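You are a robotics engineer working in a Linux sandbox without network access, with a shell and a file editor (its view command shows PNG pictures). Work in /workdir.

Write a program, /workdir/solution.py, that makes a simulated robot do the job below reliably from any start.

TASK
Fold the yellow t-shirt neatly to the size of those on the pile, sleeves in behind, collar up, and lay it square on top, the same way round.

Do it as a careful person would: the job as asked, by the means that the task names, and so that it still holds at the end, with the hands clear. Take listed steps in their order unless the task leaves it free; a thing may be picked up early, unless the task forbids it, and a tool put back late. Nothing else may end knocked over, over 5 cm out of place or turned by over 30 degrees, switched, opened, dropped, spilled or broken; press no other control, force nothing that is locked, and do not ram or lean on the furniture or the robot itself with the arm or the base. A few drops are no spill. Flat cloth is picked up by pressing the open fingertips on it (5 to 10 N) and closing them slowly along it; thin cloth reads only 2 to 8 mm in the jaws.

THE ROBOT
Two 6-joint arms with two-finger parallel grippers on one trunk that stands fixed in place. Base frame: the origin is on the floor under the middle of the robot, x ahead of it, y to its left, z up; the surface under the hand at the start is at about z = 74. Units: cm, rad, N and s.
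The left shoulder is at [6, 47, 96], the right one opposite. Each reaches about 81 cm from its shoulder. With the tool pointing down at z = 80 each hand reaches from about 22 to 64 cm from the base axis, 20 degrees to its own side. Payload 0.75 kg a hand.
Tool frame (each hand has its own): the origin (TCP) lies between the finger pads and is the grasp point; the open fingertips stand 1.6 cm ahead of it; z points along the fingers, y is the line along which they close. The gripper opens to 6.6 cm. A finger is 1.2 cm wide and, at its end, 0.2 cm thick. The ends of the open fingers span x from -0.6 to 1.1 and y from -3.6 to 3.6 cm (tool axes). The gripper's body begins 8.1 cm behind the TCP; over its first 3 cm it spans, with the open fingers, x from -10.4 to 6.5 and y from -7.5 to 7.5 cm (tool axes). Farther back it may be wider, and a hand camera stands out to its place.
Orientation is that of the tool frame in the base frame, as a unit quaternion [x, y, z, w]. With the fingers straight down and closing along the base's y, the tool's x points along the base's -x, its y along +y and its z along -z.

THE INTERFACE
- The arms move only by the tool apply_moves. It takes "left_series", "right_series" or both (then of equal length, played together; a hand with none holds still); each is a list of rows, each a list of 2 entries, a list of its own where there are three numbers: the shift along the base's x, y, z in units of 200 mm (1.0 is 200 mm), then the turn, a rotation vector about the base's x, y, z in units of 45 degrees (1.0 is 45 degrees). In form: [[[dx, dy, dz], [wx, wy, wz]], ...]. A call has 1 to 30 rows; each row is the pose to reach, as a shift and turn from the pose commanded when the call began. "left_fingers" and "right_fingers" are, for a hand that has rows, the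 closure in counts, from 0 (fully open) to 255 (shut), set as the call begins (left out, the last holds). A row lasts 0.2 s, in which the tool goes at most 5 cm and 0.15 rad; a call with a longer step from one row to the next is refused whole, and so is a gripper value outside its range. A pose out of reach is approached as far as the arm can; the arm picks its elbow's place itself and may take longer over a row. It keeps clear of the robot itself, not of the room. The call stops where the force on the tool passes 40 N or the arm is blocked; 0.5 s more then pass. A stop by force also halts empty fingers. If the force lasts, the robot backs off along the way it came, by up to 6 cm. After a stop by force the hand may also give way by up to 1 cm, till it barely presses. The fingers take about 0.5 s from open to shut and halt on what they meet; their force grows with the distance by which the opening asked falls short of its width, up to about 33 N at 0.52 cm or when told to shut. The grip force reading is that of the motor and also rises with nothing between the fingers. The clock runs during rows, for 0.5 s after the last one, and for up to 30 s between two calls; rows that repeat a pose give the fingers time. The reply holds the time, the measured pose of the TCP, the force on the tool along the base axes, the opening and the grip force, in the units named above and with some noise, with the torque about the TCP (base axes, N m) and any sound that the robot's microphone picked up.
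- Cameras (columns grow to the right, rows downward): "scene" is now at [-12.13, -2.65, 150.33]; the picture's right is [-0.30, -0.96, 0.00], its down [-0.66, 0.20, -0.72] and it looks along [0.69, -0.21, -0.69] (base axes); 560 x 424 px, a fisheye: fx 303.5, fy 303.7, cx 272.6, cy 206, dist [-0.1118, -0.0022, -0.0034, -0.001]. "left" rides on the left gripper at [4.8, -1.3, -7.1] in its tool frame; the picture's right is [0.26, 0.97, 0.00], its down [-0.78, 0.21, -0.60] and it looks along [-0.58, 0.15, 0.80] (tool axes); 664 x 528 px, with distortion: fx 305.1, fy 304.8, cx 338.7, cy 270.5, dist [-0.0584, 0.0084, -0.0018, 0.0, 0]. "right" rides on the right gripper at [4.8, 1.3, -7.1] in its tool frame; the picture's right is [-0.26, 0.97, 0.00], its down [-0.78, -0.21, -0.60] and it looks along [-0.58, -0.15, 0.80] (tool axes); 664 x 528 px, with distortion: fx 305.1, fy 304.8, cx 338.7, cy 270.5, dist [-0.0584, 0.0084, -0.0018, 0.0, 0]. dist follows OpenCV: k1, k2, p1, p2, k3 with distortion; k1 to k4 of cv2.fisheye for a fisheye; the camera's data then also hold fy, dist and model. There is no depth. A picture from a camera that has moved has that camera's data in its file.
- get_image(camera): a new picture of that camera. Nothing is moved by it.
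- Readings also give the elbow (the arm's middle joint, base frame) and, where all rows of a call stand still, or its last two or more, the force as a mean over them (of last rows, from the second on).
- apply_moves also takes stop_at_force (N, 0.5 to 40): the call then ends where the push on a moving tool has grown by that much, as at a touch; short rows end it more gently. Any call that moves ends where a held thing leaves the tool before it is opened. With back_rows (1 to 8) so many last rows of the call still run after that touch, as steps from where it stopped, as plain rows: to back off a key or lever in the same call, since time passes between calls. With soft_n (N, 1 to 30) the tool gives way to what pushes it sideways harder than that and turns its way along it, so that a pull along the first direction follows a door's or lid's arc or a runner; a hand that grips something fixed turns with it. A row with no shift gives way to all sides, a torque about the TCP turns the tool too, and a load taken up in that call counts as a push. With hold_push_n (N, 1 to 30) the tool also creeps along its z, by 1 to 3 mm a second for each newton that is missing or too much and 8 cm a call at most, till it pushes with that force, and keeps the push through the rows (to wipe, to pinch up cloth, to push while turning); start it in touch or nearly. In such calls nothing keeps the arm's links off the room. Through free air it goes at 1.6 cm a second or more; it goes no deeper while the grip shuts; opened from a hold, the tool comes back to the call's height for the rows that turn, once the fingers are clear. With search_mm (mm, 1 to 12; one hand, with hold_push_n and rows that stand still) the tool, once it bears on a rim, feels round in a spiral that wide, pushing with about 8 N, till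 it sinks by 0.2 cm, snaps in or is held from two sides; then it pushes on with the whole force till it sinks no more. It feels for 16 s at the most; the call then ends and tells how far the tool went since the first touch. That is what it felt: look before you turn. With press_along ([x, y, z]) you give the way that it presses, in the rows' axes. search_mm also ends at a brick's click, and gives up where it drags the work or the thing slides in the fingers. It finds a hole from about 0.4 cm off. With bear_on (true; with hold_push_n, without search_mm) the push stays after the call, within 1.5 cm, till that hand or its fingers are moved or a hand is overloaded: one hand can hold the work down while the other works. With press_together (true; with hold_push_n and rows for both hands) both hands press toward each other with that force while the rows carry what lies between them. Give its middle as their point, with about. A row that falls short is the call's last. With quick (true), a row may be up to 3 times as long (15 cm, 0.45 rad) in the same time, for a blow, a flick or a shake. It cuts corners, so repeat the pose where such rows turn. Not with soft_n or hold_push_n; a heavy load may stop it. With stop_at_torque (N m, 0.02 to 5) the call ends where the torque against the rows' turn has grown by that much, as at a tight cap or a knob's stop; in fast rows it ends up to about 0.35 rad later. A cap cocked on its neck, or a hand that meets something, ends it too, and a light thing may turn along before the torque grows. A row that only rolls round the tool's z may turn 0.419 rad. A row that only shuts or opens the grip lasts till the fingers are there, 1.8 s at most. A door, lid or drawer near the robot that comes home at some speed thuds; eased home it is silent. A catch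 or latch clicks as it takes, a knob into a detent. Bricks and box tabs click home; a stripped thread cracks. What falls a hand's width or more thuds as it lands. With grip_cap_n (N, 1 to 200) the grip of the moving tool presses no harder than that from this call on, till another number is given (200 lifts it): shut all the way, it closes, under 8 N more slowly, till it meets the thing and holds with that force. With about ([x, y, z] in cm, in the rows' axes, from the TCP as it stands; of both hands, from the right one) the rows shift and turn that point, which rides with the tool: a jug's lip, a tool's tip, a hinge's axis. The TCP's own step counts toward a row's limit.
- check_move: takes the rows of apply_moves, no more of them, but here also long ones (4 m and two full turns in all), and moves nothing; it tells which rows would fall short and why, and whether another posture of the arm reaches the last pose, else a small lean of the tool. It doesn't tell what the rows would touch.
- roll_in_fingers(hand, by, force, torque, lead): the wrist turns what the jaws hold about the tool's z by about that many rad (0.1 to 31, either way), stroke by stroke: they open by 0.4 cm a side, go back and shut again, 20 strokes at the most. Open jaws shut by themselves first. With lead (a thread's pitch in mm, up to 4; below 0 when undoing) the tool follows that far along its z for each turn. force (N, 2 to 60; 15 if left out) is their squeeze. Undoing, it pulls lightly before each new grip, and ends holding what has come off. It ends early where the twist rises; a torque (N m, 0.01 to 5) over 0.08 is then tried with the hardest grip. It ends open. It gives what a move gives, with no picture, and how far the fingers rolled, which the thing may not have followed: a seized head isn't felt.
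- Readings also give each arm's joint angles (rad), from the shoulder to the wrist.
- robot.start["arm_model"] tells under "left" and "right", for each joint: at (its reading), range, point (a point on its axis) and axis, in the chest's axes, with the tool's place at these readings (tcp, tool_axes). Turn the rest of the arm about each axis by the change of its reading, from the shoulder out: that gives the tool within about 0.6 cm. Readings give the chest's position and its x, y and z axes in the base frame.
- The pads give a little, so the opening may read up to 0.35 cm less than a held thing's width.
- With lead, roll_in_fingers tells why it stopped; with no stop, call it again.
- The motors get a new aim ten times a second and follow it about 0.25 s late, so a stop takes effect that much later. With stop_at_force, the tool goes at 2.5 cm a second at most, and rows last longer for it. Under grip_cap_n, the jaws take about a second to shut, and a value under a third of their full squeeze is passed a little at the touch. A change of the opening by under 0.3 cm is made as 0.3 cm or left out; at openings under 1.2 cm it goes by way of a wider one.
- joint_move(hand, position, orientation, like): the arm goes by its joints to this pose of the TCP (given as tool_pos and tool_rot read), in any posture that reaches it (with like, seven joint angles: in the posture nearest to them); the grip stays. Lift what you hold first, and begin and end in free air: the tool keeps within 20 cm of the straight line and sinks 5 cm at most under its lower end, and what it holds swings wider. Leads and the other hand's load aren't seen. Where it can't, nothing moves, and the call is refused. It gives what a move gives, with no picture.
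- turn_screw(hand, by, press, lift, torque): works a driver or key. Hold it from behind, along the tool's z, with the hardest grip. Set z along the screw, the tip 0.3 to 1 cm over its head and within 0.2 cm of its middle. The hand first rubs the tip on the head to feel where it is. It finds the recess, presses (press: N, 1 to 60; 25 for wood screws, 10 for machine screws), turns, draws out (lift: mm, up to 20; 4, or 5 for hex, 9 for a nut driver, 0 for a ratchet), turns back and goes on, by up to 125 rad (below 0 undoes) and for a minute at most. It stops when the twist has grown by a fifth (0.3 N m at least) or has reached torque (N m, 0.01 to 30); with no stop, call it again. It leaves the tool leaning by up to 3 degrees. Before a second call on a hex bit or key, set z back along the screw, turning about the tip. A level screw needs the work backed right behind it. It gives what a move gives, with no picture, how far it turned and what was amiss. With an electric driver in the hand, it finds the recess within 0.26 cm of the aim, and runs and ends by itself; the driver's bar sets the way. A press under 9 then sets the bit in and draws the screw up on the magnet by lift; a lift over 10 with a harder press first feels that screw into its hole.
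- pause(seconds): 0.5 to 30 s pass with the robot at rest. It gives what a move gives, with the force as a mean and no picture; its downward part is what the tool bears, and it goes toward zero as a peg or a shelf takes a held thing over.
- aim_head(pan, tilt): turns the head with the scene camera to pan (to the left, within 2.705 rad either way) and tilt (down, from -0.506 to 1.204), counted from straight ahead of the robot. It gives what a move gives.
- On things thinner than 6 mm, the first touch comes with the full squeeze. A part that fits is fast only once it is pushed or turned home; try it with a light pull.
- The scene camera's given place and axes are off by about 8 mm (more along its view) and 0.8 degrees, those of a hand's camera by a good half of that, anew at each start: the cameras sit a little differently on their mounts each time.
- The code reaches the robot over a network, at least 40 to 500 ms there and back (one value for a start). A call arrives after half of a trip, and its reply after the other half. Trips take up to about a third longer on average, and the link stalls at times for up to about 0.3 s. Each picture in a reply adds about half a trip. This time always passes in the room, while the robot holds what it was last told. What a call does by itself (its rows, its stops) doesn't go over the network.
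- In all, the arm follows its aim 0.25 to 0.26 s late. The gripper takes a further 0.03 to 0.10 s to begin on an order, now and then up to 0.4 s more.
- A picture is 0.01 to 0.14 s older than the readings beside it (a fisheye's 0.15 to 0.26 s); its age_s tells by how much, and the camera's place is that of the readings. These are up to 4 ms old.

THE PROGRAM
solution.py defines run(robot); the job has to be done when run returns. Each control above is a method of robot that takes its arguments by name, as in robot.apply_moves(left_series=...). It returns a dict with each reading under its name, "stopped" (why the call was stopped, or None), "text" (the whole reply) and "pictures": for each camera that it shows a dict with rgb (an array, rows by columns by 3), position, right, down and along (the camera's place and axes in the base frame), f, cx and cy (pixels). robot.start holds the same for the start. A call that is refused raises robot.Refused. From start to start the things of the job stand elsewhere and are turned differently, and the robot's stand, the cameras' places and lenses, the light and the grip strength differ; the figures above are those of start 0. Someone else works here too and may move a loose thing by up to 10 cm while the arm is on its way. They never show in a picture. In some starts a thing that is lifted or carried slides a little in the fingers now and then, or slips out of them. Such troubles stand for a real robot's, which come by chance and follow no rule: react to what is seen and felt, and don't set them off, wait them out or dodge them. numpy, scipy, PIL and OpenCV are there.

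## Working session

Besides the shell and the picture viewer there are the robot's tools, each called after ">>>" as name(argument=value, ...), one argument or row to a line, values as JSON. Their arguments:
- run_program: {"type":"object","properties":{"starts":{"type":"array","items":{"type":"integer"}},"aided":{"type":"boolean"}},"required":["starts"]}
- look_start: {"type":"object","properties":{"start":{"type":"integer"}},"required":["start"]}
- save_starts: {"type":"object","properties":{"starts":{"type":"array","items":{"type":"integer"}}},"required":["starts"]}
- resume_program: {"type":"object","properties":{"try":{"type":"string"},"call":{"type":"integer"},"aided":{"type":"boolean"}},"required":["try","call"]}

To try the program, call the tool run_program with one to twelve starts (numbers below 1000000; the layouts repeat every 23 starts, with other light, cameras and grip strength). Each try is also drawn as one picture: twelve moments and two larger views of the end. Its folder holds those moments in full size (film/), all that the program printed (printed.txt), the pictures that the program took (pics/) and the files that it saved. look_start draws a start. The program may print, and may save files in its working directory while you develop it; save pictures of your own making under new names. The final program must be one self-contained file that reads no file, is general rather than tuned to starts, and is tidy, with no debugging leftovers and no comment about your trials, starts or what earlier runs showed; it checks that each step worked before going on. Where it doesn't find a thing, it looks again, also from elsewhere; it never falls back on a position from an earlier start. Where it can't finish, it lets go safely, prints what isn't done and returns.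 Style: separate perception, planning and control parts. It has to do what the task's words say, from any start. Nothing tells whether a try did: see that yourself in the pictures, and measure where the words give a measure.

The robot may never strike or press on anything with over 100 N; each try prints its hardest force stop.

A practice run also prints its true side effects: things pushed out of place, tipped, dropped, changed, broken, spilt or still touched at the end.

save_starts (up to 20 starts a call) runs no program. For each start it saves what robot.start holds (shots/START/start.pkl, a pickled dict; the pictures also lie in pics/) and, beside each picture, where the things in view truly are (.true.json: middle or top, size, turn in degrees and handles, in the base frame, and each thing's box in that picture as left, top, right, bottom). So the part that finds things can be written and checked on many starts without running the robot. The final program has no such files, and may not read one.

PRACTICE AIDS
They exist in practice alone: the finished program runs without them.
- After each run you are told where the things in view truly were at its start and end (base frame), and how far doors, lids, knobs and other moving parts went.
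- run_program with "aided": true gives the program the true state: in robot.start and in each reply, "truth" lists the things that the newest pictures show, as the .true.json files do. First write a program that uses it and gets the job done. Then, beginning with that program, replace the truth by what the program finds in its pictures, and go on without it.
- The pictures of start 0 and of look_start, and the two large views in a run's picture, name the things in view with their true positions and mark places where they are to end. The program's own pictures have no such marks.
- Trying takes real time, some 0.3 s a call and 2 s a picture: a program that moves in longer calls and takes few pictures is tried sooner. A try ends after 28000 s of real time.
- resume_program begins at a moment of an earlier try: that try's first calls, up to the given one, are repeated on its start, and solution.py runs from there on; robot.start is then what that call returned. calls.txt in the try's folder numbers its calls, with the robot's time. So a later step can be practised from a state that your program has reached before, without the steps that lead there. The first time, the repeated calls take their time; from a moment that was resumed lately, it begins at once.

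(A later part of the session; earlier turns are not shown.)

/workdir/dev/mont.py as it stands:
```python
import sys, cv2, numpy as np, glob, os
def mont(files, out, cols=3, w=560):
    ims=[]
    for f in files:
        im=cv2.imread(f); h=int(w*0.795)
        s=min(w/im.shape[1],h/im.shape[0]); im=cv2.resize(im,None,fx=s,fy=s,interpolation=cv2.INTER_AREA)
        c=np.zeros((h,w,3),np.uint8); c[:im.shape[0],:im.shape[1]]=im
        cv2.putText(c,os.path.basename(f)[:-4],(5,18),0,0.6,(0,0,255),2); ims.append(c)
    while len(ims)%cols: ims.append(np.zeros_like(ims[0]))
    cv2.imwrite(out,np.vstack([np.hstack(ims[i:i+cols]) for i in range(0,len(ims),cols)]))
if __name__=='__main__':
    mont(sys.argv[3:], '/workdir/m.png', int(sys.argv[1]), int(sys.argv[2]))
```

View /workdir/m.png

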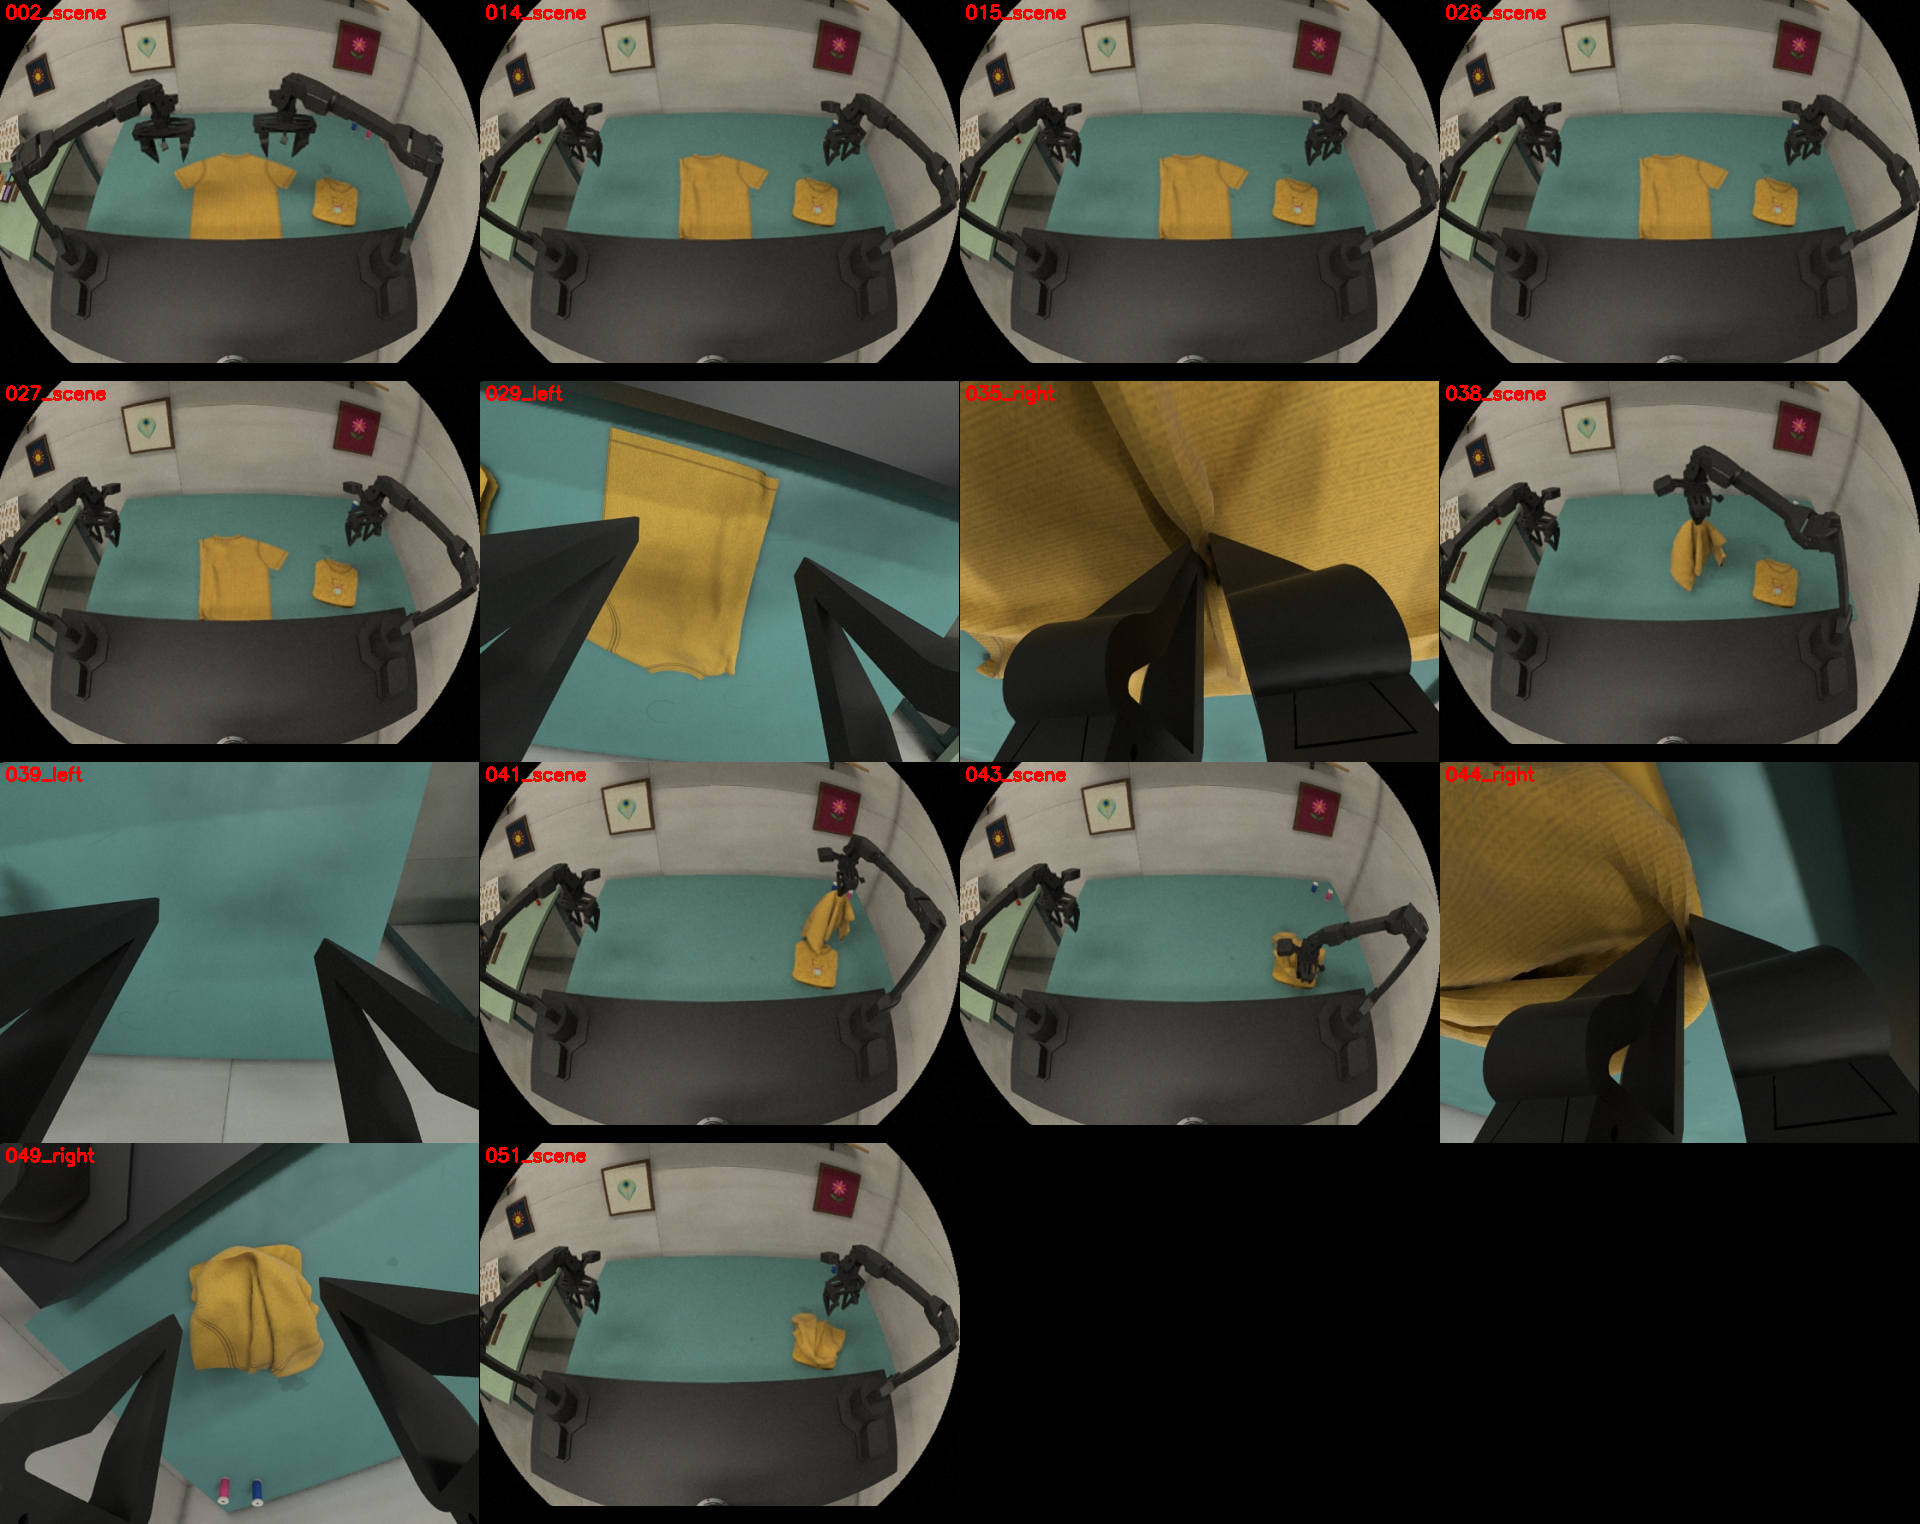

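View /workdir/runs/011_start15/film.png

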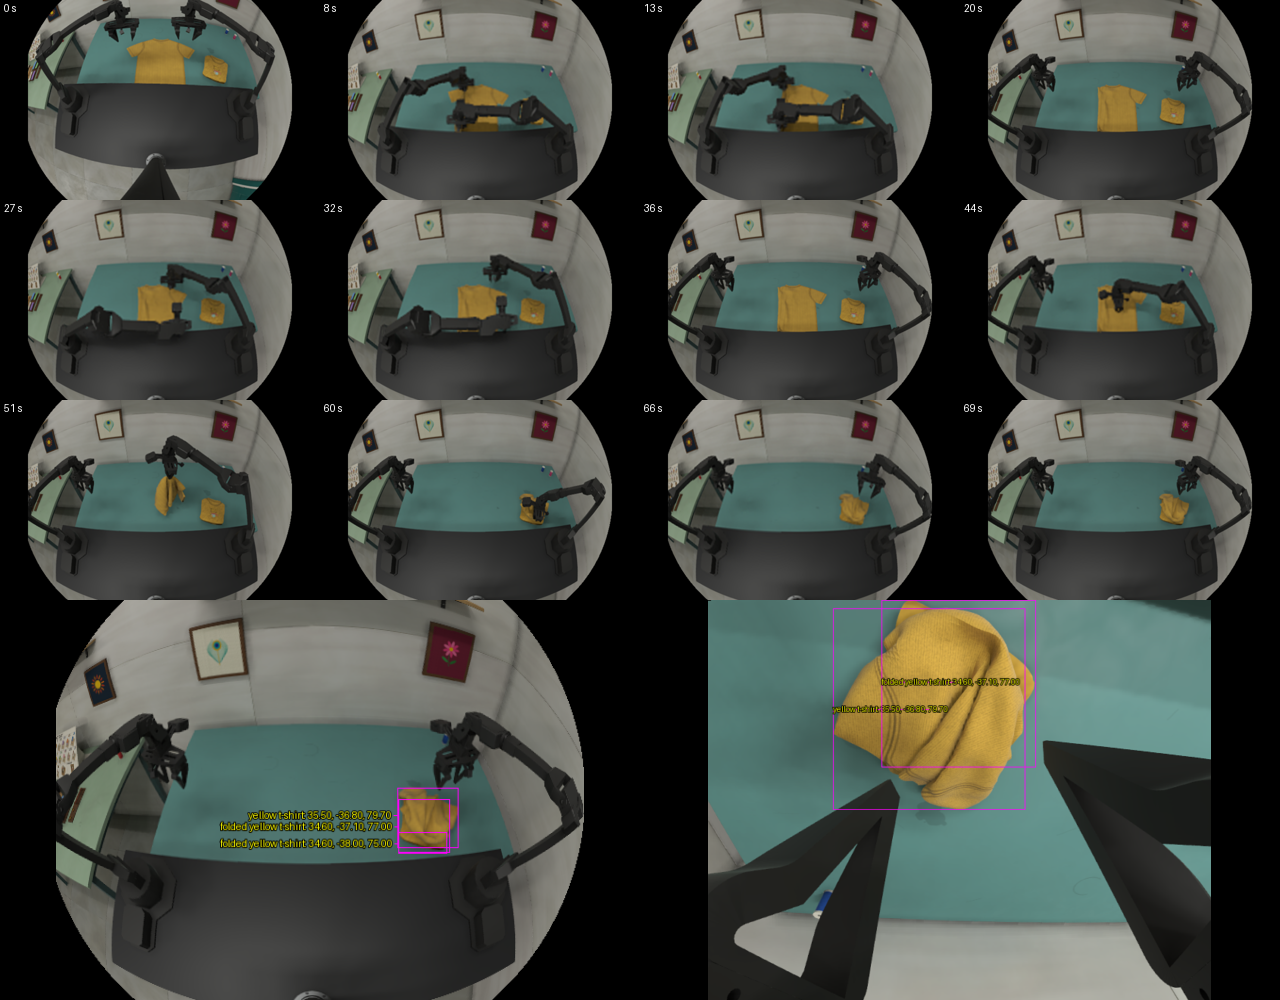

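```bash
cd /workdir; for s in 0 5 10 18; do echo == $s; cat runs/011_start$s/log.txt | cut -c1-200; done; python dev/mont.py 5 400 $(for s in 0 5 18; do ls runs/011_start$s/pics/*.png | tail -n +5 | grep -v -e '00._' | tail -n 10; done)
```

```text
== 0
variant 5
[6] above l [59.   9.  74.2] err [-0.5  0.5 -0.5] rot [ 0.  1. -0.] lean 24 Fz 4.5 w 4.19
[6] above r [32.4  0.8 73.9] err [-0.2 -0.7 -0.9] rot [-0.  1. -0.] lean 1 Fz 5.2 w 4.19
[8] press l [60.3  8.3 74.2] err [0. 0. 0.] rot [-1. -1.  0.] lean 26 Fz 7.7 w 4.19
[8] press r [32.7  1.5 73.9] err [0. 0. 0.] rot [-0. -0.  0.] lean 0 Fz 9.4 w 4.19
[10] closed l [60.3  7.9 74.1] err [0. 0. 0.] rot [-0. -0. -0.] lean 25 Fz 9.2 w 0.4
[10] closed r [32.8  1.7 73.7] err [0. 0. 0.] rot [ 0. -0.  0.] lean 1 Fz 8.6 w 0.27
[17] up l [ 45.1  14.2 110.5] err [ 0.3 -0.3 -0.5] rot [ 2.  1. -0.] lean 24 Fz 4.0 w 0.27
[17] up r [ 27.2  -6.  104.9] err [ 0.   0.5 -0.1] rot [-1.  1. -0.] lean 24 Fz 1.8 w 0.27
   TRUTH [38.2, 5.0, 94.2] [[24.0, -9.9, 81.4], [25.7, -5.9, 102.4], [43.8, 15.1, 109.2], [46.4, 6.5, 74.1]] [49.0, 16.8, 92.3] 113.1 0.17
[20] hang l [ 23.2  18.7 118.9] err [0.2 0.1 0.9] rot [ 1. -2.  1.] lean 22 Fz 3.5 w 0.27
[20] hang r [ 22.8  -8.4 112.3] err [-0.2  0.2  0.3] rot [1. 1. 0.] lean 19 Fz -2.6 w 0.27
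   TRUTH [23.1, 7.3, 102.3] [[22.5, -13.1, 89.3], [20.8, -9.3, 109.8], [21.3, 18.0, 117.1], [25.4, 13.3, 79.4]] [25.1, 22.4, 100.4] 121.5 0.15
[25] half l [41.6 19.1 92.6] err [-0.4  0.5 -0.4] rot [-0.  1.  1.] lean 1 Fz -1.2 w 0.27
[25] half r [41.7 -9.2 88.6] err [-0.3 -0.5 -0.4] rot [-0.  1. -0.] lean 1 Fz -0.4 w 0.27
   TRUTH [38.0, 6.4, 80.7] [[32.8, -13.9, 74.2], [39.3, -9.6, 87.2], [39.5, 18.7, 90.8], [26.3, 11.1, 74.1]] [39.9, 15.2, 74.2] 95.3 0.35
[28] laid l [58.6 18.7 75. ] err [-0.4  0.1 -0.3] rot [-0.  1. -0.] lean 3 Fz 2.5 w 0.27
[28] laid r [58.7 -8.7 74.9] err [-0.3 -0.  -0.4] rot [ 1.  0. -0.] lean 18 Fz 2.0 w 0.27
   TRUTH [46.3, 5.2, 74.8] [[37.7, -17.4, 74.2], [57.0, -8.5, 75.6], [56.4, 18.2, 76.4], [26.0, 10.3, 74.1]] [43.6, 17.3, 74.2] 78.5 0.8
== 5
variant 6
[6] above r [ 54.1 -11.2  74.4] err [-0.5 -0.6 -0.3] rot [-0.  1.  0.] lean 9 Fz 6.1 w 4.22
[6] above l [27.3 -2.8 74.4] err [-0.4  0.7 -0.4] rot [ 0.  0. -0.] lean 1 Fz 7.4 w 4.18
[8] press r [ 54.7 -10.8  74.4] err [0. 0. 0.] rot [ 0. -0. -0.] lean 10 Fz 7.7 w 4.22
[8] press l [27.6 -3.5 74.4] err [0. 0. 0.] rot [ 0. -0. -0.] lean 0 Fz 7.9 w 4.18
[10] closed r [ 54.8 -10.6  74.4] err [0. 0. 0.] rot [-0. -0.  0.] lean 10 Fz 9.5 w 0.34
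[10] closed l [27.6 -3.7 74.3] err [0. 0. 0.] rot [-0. -0. -0.] lean 0 Fz 8.8 w 0.24
[15] up l [ 27.4  14.1 105.3] err [ 0.1 -0.4  0.3] rot [ 0.  1. -0.] lean 24 Fz 1.0 w 0.24
[15] up r [ 45.4  -6.  110.4] err [ 0.6  0.5 -0.6] rot [-1.  0.  0.] lean 29 Fz -3.8 w 0.2
   TRUTH [38.9, 2.2, 91.4] [[26.9, 14.0, 104.2], [21.3, 10.4, 81.6], [51.0, 4.7, 74.1], [44.6, -6.2, 109.4]] [50.6, -8.0, 89.6] 110.8 0.31
[18] hang l [ 22.9  18.5 112.2] err [-0.1 -0.2  0.2] rot [-0.  1.  0.] lean 19 Fz -3.9 w 0.24
[18] hang r [ 23.   -8.5 118.7] err [-0.   0.2  0.7] rot [-1. -1. -0.] lean 21 Fz -4.2 w 0.2
   TRUTH [22.3, 1.6, 99.1] [[23.0, 18.6, 111.0], [15.0, 18.2, 89.4], [23.5, -3.9, 76.3], [21.9, -8.4, 117.4]] [24.9, -10.9, 97.2] 119.1 0.23
[23] half l [41.7 19.1 88.6] err [-0.3  0.4 -0.4] rot [-0.  1. -0.] lean 1 Fz -0.5 w 0.24
[23] half r [41.6 -9.5 92.8] err [-0.4 -0.9 -0.2] rot [-0.  1. -1.] lean 1 Fz -1.7 w 0.2
   TRUTH [35.7, 2.7, 79.5] [[41.8, 19.3, 86.9], [27.2, 19.7, 74.2], [25.7, -2.5, 74.1], [40.4, -9.2, 91.6]] [38.2, -7.3, 74.2] 93.3 0.46
[26] laid l [58.6 18.6 74.7] err [-0.4 -0.1 -0.6] rot [ 0.  1. -0.] lean 3 Fz 2.3 w 0.24
[26] laid r [58.5 -8.9 74.7] err [-0.5 -0.2 -0.6] rot [0. 1. 0.] lean 18 Fz 2.7 w 0.2
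   TRUTH [42.9, 3.7, 74.9] [[56.8, 19.6, 74.4], [34.7, 23.1, 74.3], [27.4, -0.8, 74.1], [57.0, -9.0, 74.4]] [40.7, -8.4, 74.2] 77.9 0.79
== 10
variant 7
STOP left hand out of reach, approached as far as the arm can: row 10 (row 10: the arm would meet the robot's body; short by 0.6 cm and 0.0 rad)
[6] above r [49.  -6.1 79.3] err [0. 0. 0.] rot [0. 0. 0.] lean 7 Fz 2.5 w 4.2
[6] above l [22.5  3.4 79.6] err [0. 0. 0.] rot [0. 0. 0.] lean 1 Fz 1.5 w 4.2
[8] press r [49.4 -5.8 77.5] err [0. 0. 0.] rot [-0.  0.  0.] lean 8 Fz 2.6 w 4.2
[8] press l [22.8  2.8 78.3] err [0. 0. 0.] rot [-0.  0. -0.] lean 0 Fz 4.4 w 4.18
[10] closed r [49.5 -5.9 75.9] err [0. 0. 0.] rot [-0.  0. -0.] lean 8 Fz 1.7 w 0.0
[10] closed l [22.7  2.9 76.5] err [0. 0. 0.] rot [ 1. -0.  0.] lean 1 Fz 1.9 w 0.0
[15] up l [ 27.4  13.6 105.8] err [ 0.2 -0.8  0.8] rot [-1.  1. -1.] lean 24 Fz 1.9 w 0.0
[15] up r [ 45.8  -5.5 111.6] err [1.  1.  0.6] rot [-1. -1.  0.] lean 30 Fz -2.5 w 0.0
   TRUTH [41.4, 14.4, 74.2] [[20.1, 0.5, 74.2], [21.8, 30.5, 74.2], [52.8, 36.8, 74.3], [50.2, -9.2, 74.3]] [59.4, 13.4, 74.2] 74.8 1.0
[18] hang l [ 22.9  18.5 112.5] err [-0.1 -0.2  0.5] rot [-0.  1.  0.] lean 19 Fz -4.0 w 0.0
[18] hang r [ 22.7  -8.7 119.1] err [-0.3  0.   1.1] rot [-1. -1. -0.] lean 21 Fz -2.1 w 0.0
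   TRUTH [41.4, 14.4, 74.2] [[20.1, 0.5, 74.2], [21.8, 30.5, 74.2], [52.8, 36.8, 74.3], [50.2, -9.2, 74.3]] [59.4, 13.4, 74.2] 74.8 1.0
[23] half l [41.6 19.1 88.6] err [-0.4  0.4 -0.4] rot [0. 1. 0.] lean 1 Fz 0.6 w 0.0
[23] half r [41.9 -9.4 92.4] err [-0.1 -0.7 -0.6] rot [ 0.  1. -1.] lean 1 Fz -1.8 w 0.0
   TRUTH [41.4, 14.4, 74.2] [[20.1, 0.5, 74.2], [21.8, 30.5, 74.2], [52.8, 36.8, 74.3], [50.2, -9.2, 74.3]] [59.4, 13.4, 74.2] 74.8 1.0
[27] laid l [58.8 18.8 74.7] err [-0.2  0.1 -0.6] rot [-0.  1. -0.] lean 3 Fz 1.2 w 0.0
[27] laid r [58.7 -8.7 74.8] err [-0.3 -0.1 -0.5] rot [0. 1. 0.] lean 18 Fz 1.4 w 0.0
   TRUTH [41.4, 14.4, 74.2] [[20.1, 0.5, 74.2], [21.8, 30.5, 74.2], [52.8, 36.8, 74.3], [50.2, -9.2, 74.3]] [59.4, 13.4, 74.2] 74.8 1.0
== 18
variant 8
[5] above l [54.  14.  74.3] err [-0.6  0.4 -0.4] rot [ 0.  1. -0.] lean 4 Fz 9.0 w 4.18
[5] above r [27.4  6.1 74.4] err [-0.2 -0.4 -0.3] rot [-0.  0.  0.] lean 0 Fz 13.1 w 4.18
[7] press l [54.8 13.6 74.4] err [0. 0. 0.] rot [-0. -0.  0.] lean 5 Fz 7.6 w 4.19
[7] press r [27.6  6.4 74.5] err [0. 0. 0.] rot [-0.  0.  0.] lean 1 Fz 7.2 w 4.19
[9] closed l [54.8 13.4 74.3] err [0. 0. 0.] rot [-0. -0.  0.] lean 5 Fz 9.4 w 0.47
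[9] closed r [27.6  6.6 74.4] err [0. 0. 0.] rot [ 0. -0. -0.] lean 1 Fz 8.5 w 0.29
[13] up l [ 45.3  13.8 110.8] err [ 0.5 -0.6 -0.2] rot [ 2.  1. -1.] lean 24 Fz 3.5 w 0.23
[13] up r [ 27.2  -6.1 105. ] err [0.  0.4 0. ] rot [-1.  1.  0.] lean 24 Fz 2.1 w 0.27
   TRUTH [38.3, 4.4, 92.8] [[23.2, -11.4, 81.8], [25.8, -5.7, 103.2], [45.1, 16.3, 110.4], [48.6, 4.4, 74.1]] [48.5, 16.1, 89.0] 111.1 0.21
[16] hang l [ 23.1  19.  119. ] err [0.1 0.4 1. ] rot [ 1. -1.  1.] lean 21 Fz 2.9 w 0.23
[16] hang r [ 23.   -8.3 112.2] err [-0.   0.3  0.2] rot [1. 1. 0.] lean 19 Fz -3.1 w 0.27
   TRUTH [23.6, 7.1, 101.2] [[22.4, -13.7, 89.4], [21.6, -9.2, 110.5], [22.4, 21.0, 118.7], [24.8, 11.7, 77.9]] [22.4, 21.7, 97.5] 119.9 0.16
[20] half l [41.5 18.8 92.4] err [-0.5  0.1 -0.6] rot [-0.  1.  1.] lean 1 Fz -1.0 w 0.23
[20] half r [41.9 -9.1 89. ] err [-0.1 -0.5  0. ] rot [ 0.  1. -0.] lean 1 Fz -0.9 w 0.25
   TRUTH [37.6, 5.7, 80.3] [[36.4, -13.9, 74.2], [40.3, -10.1, 87.7], [40.2, 20.3, 92.5], [26.7, 10.3, 74.1]] [39.3, 19.0, 74.2] 93.8 0.4
[23] laid l [58.7 18.8 74.8] err [-0.3  0.1 -0.5] rot [-0. -0. -0.] lean 4 Fz 3.8 w 0.23
[23] laid r [58.8 -8.8 74.7] err [-0.2 -0.1 -0.6] rot [-0.  0. -0.] lean 18 Fz 1.8 w 0.27
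   TRUTH [45.6, 3.7, 74.5] [[38.9, -20.2, 74.2], [56.9, -9.7, 75.7], [60.0, 19.8, 76.4], [28.6, 5.2, 74.1]] [39.8, 19.9, 74.2] 76.7 0.91
```

View /workdir/m.png

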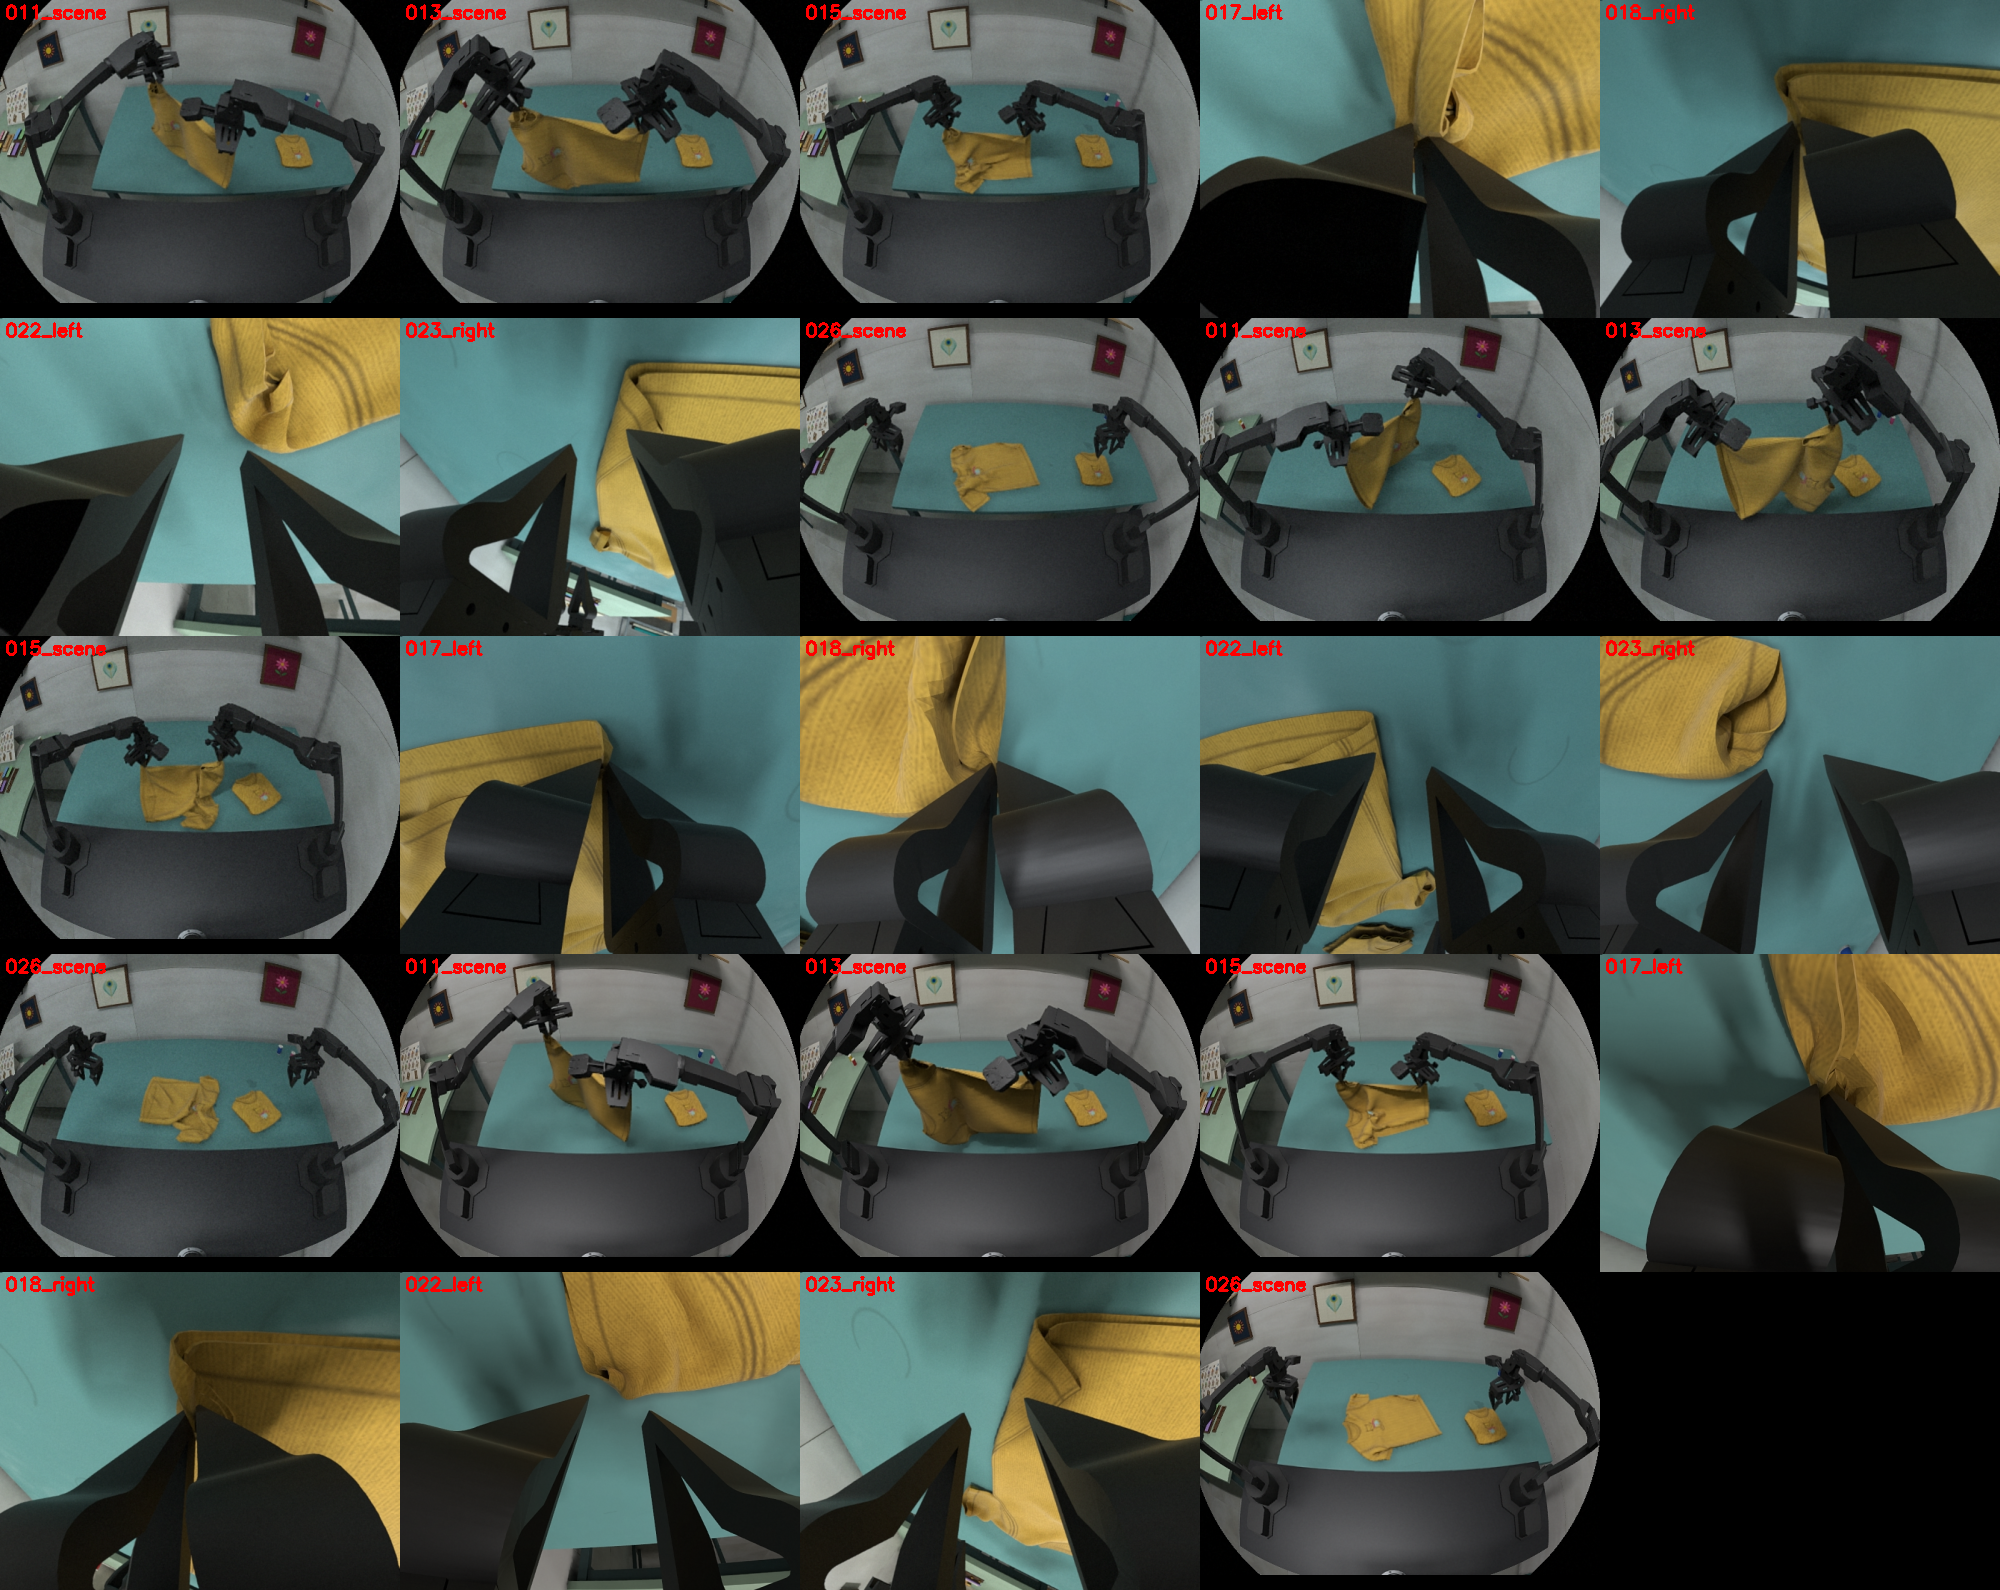

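```bash
cd /workdir; for d in 004_start6 005_start21 005_start6 005_start9 009_start107 009_start130 009_start15 009_start38 009_start61 009_start84 010_start15; do echo $d $(ls runs/$d/pics/*.png | wc -l) $(head -1 runs/$d/log.txt 2>/dev/null); done; ls dev; python - <<'E'
import cv2,numpy as np
ims=[cv2.imread(f'/workdir/runs/{d}/film.png')[600:] for d in '004_start6 005_start21 005_start6 005_start9 009_start107 009_start130 009_start15 009_start38 009_start61 009_start84'.split()]
ims=[cv2.resize(i,None,fx=.75,fy=.75,interpolation=cv2.INTER_AREA) for i in ims]
cv2.imwrite('/workdir/m.png',np.vstack([np.hstack(ims[i:i+2]) for i in range(0,10,2)]))
E
```

```text
004_start6 17
005_start21 6
005_start6 12
005_start9 14
009_start107 22
009_start130 22
009_start15 22
009_start38 22
009_start61 22
009_start84 22
010_start15 3
an3.py
an3b.py
cam.py
ctl.py
e1.py
e2.py
e3.py
e4.py
e5.py
e6.py
kin.py
lib0.py
lib1.py
mk.py
mont.py
ops.py
```

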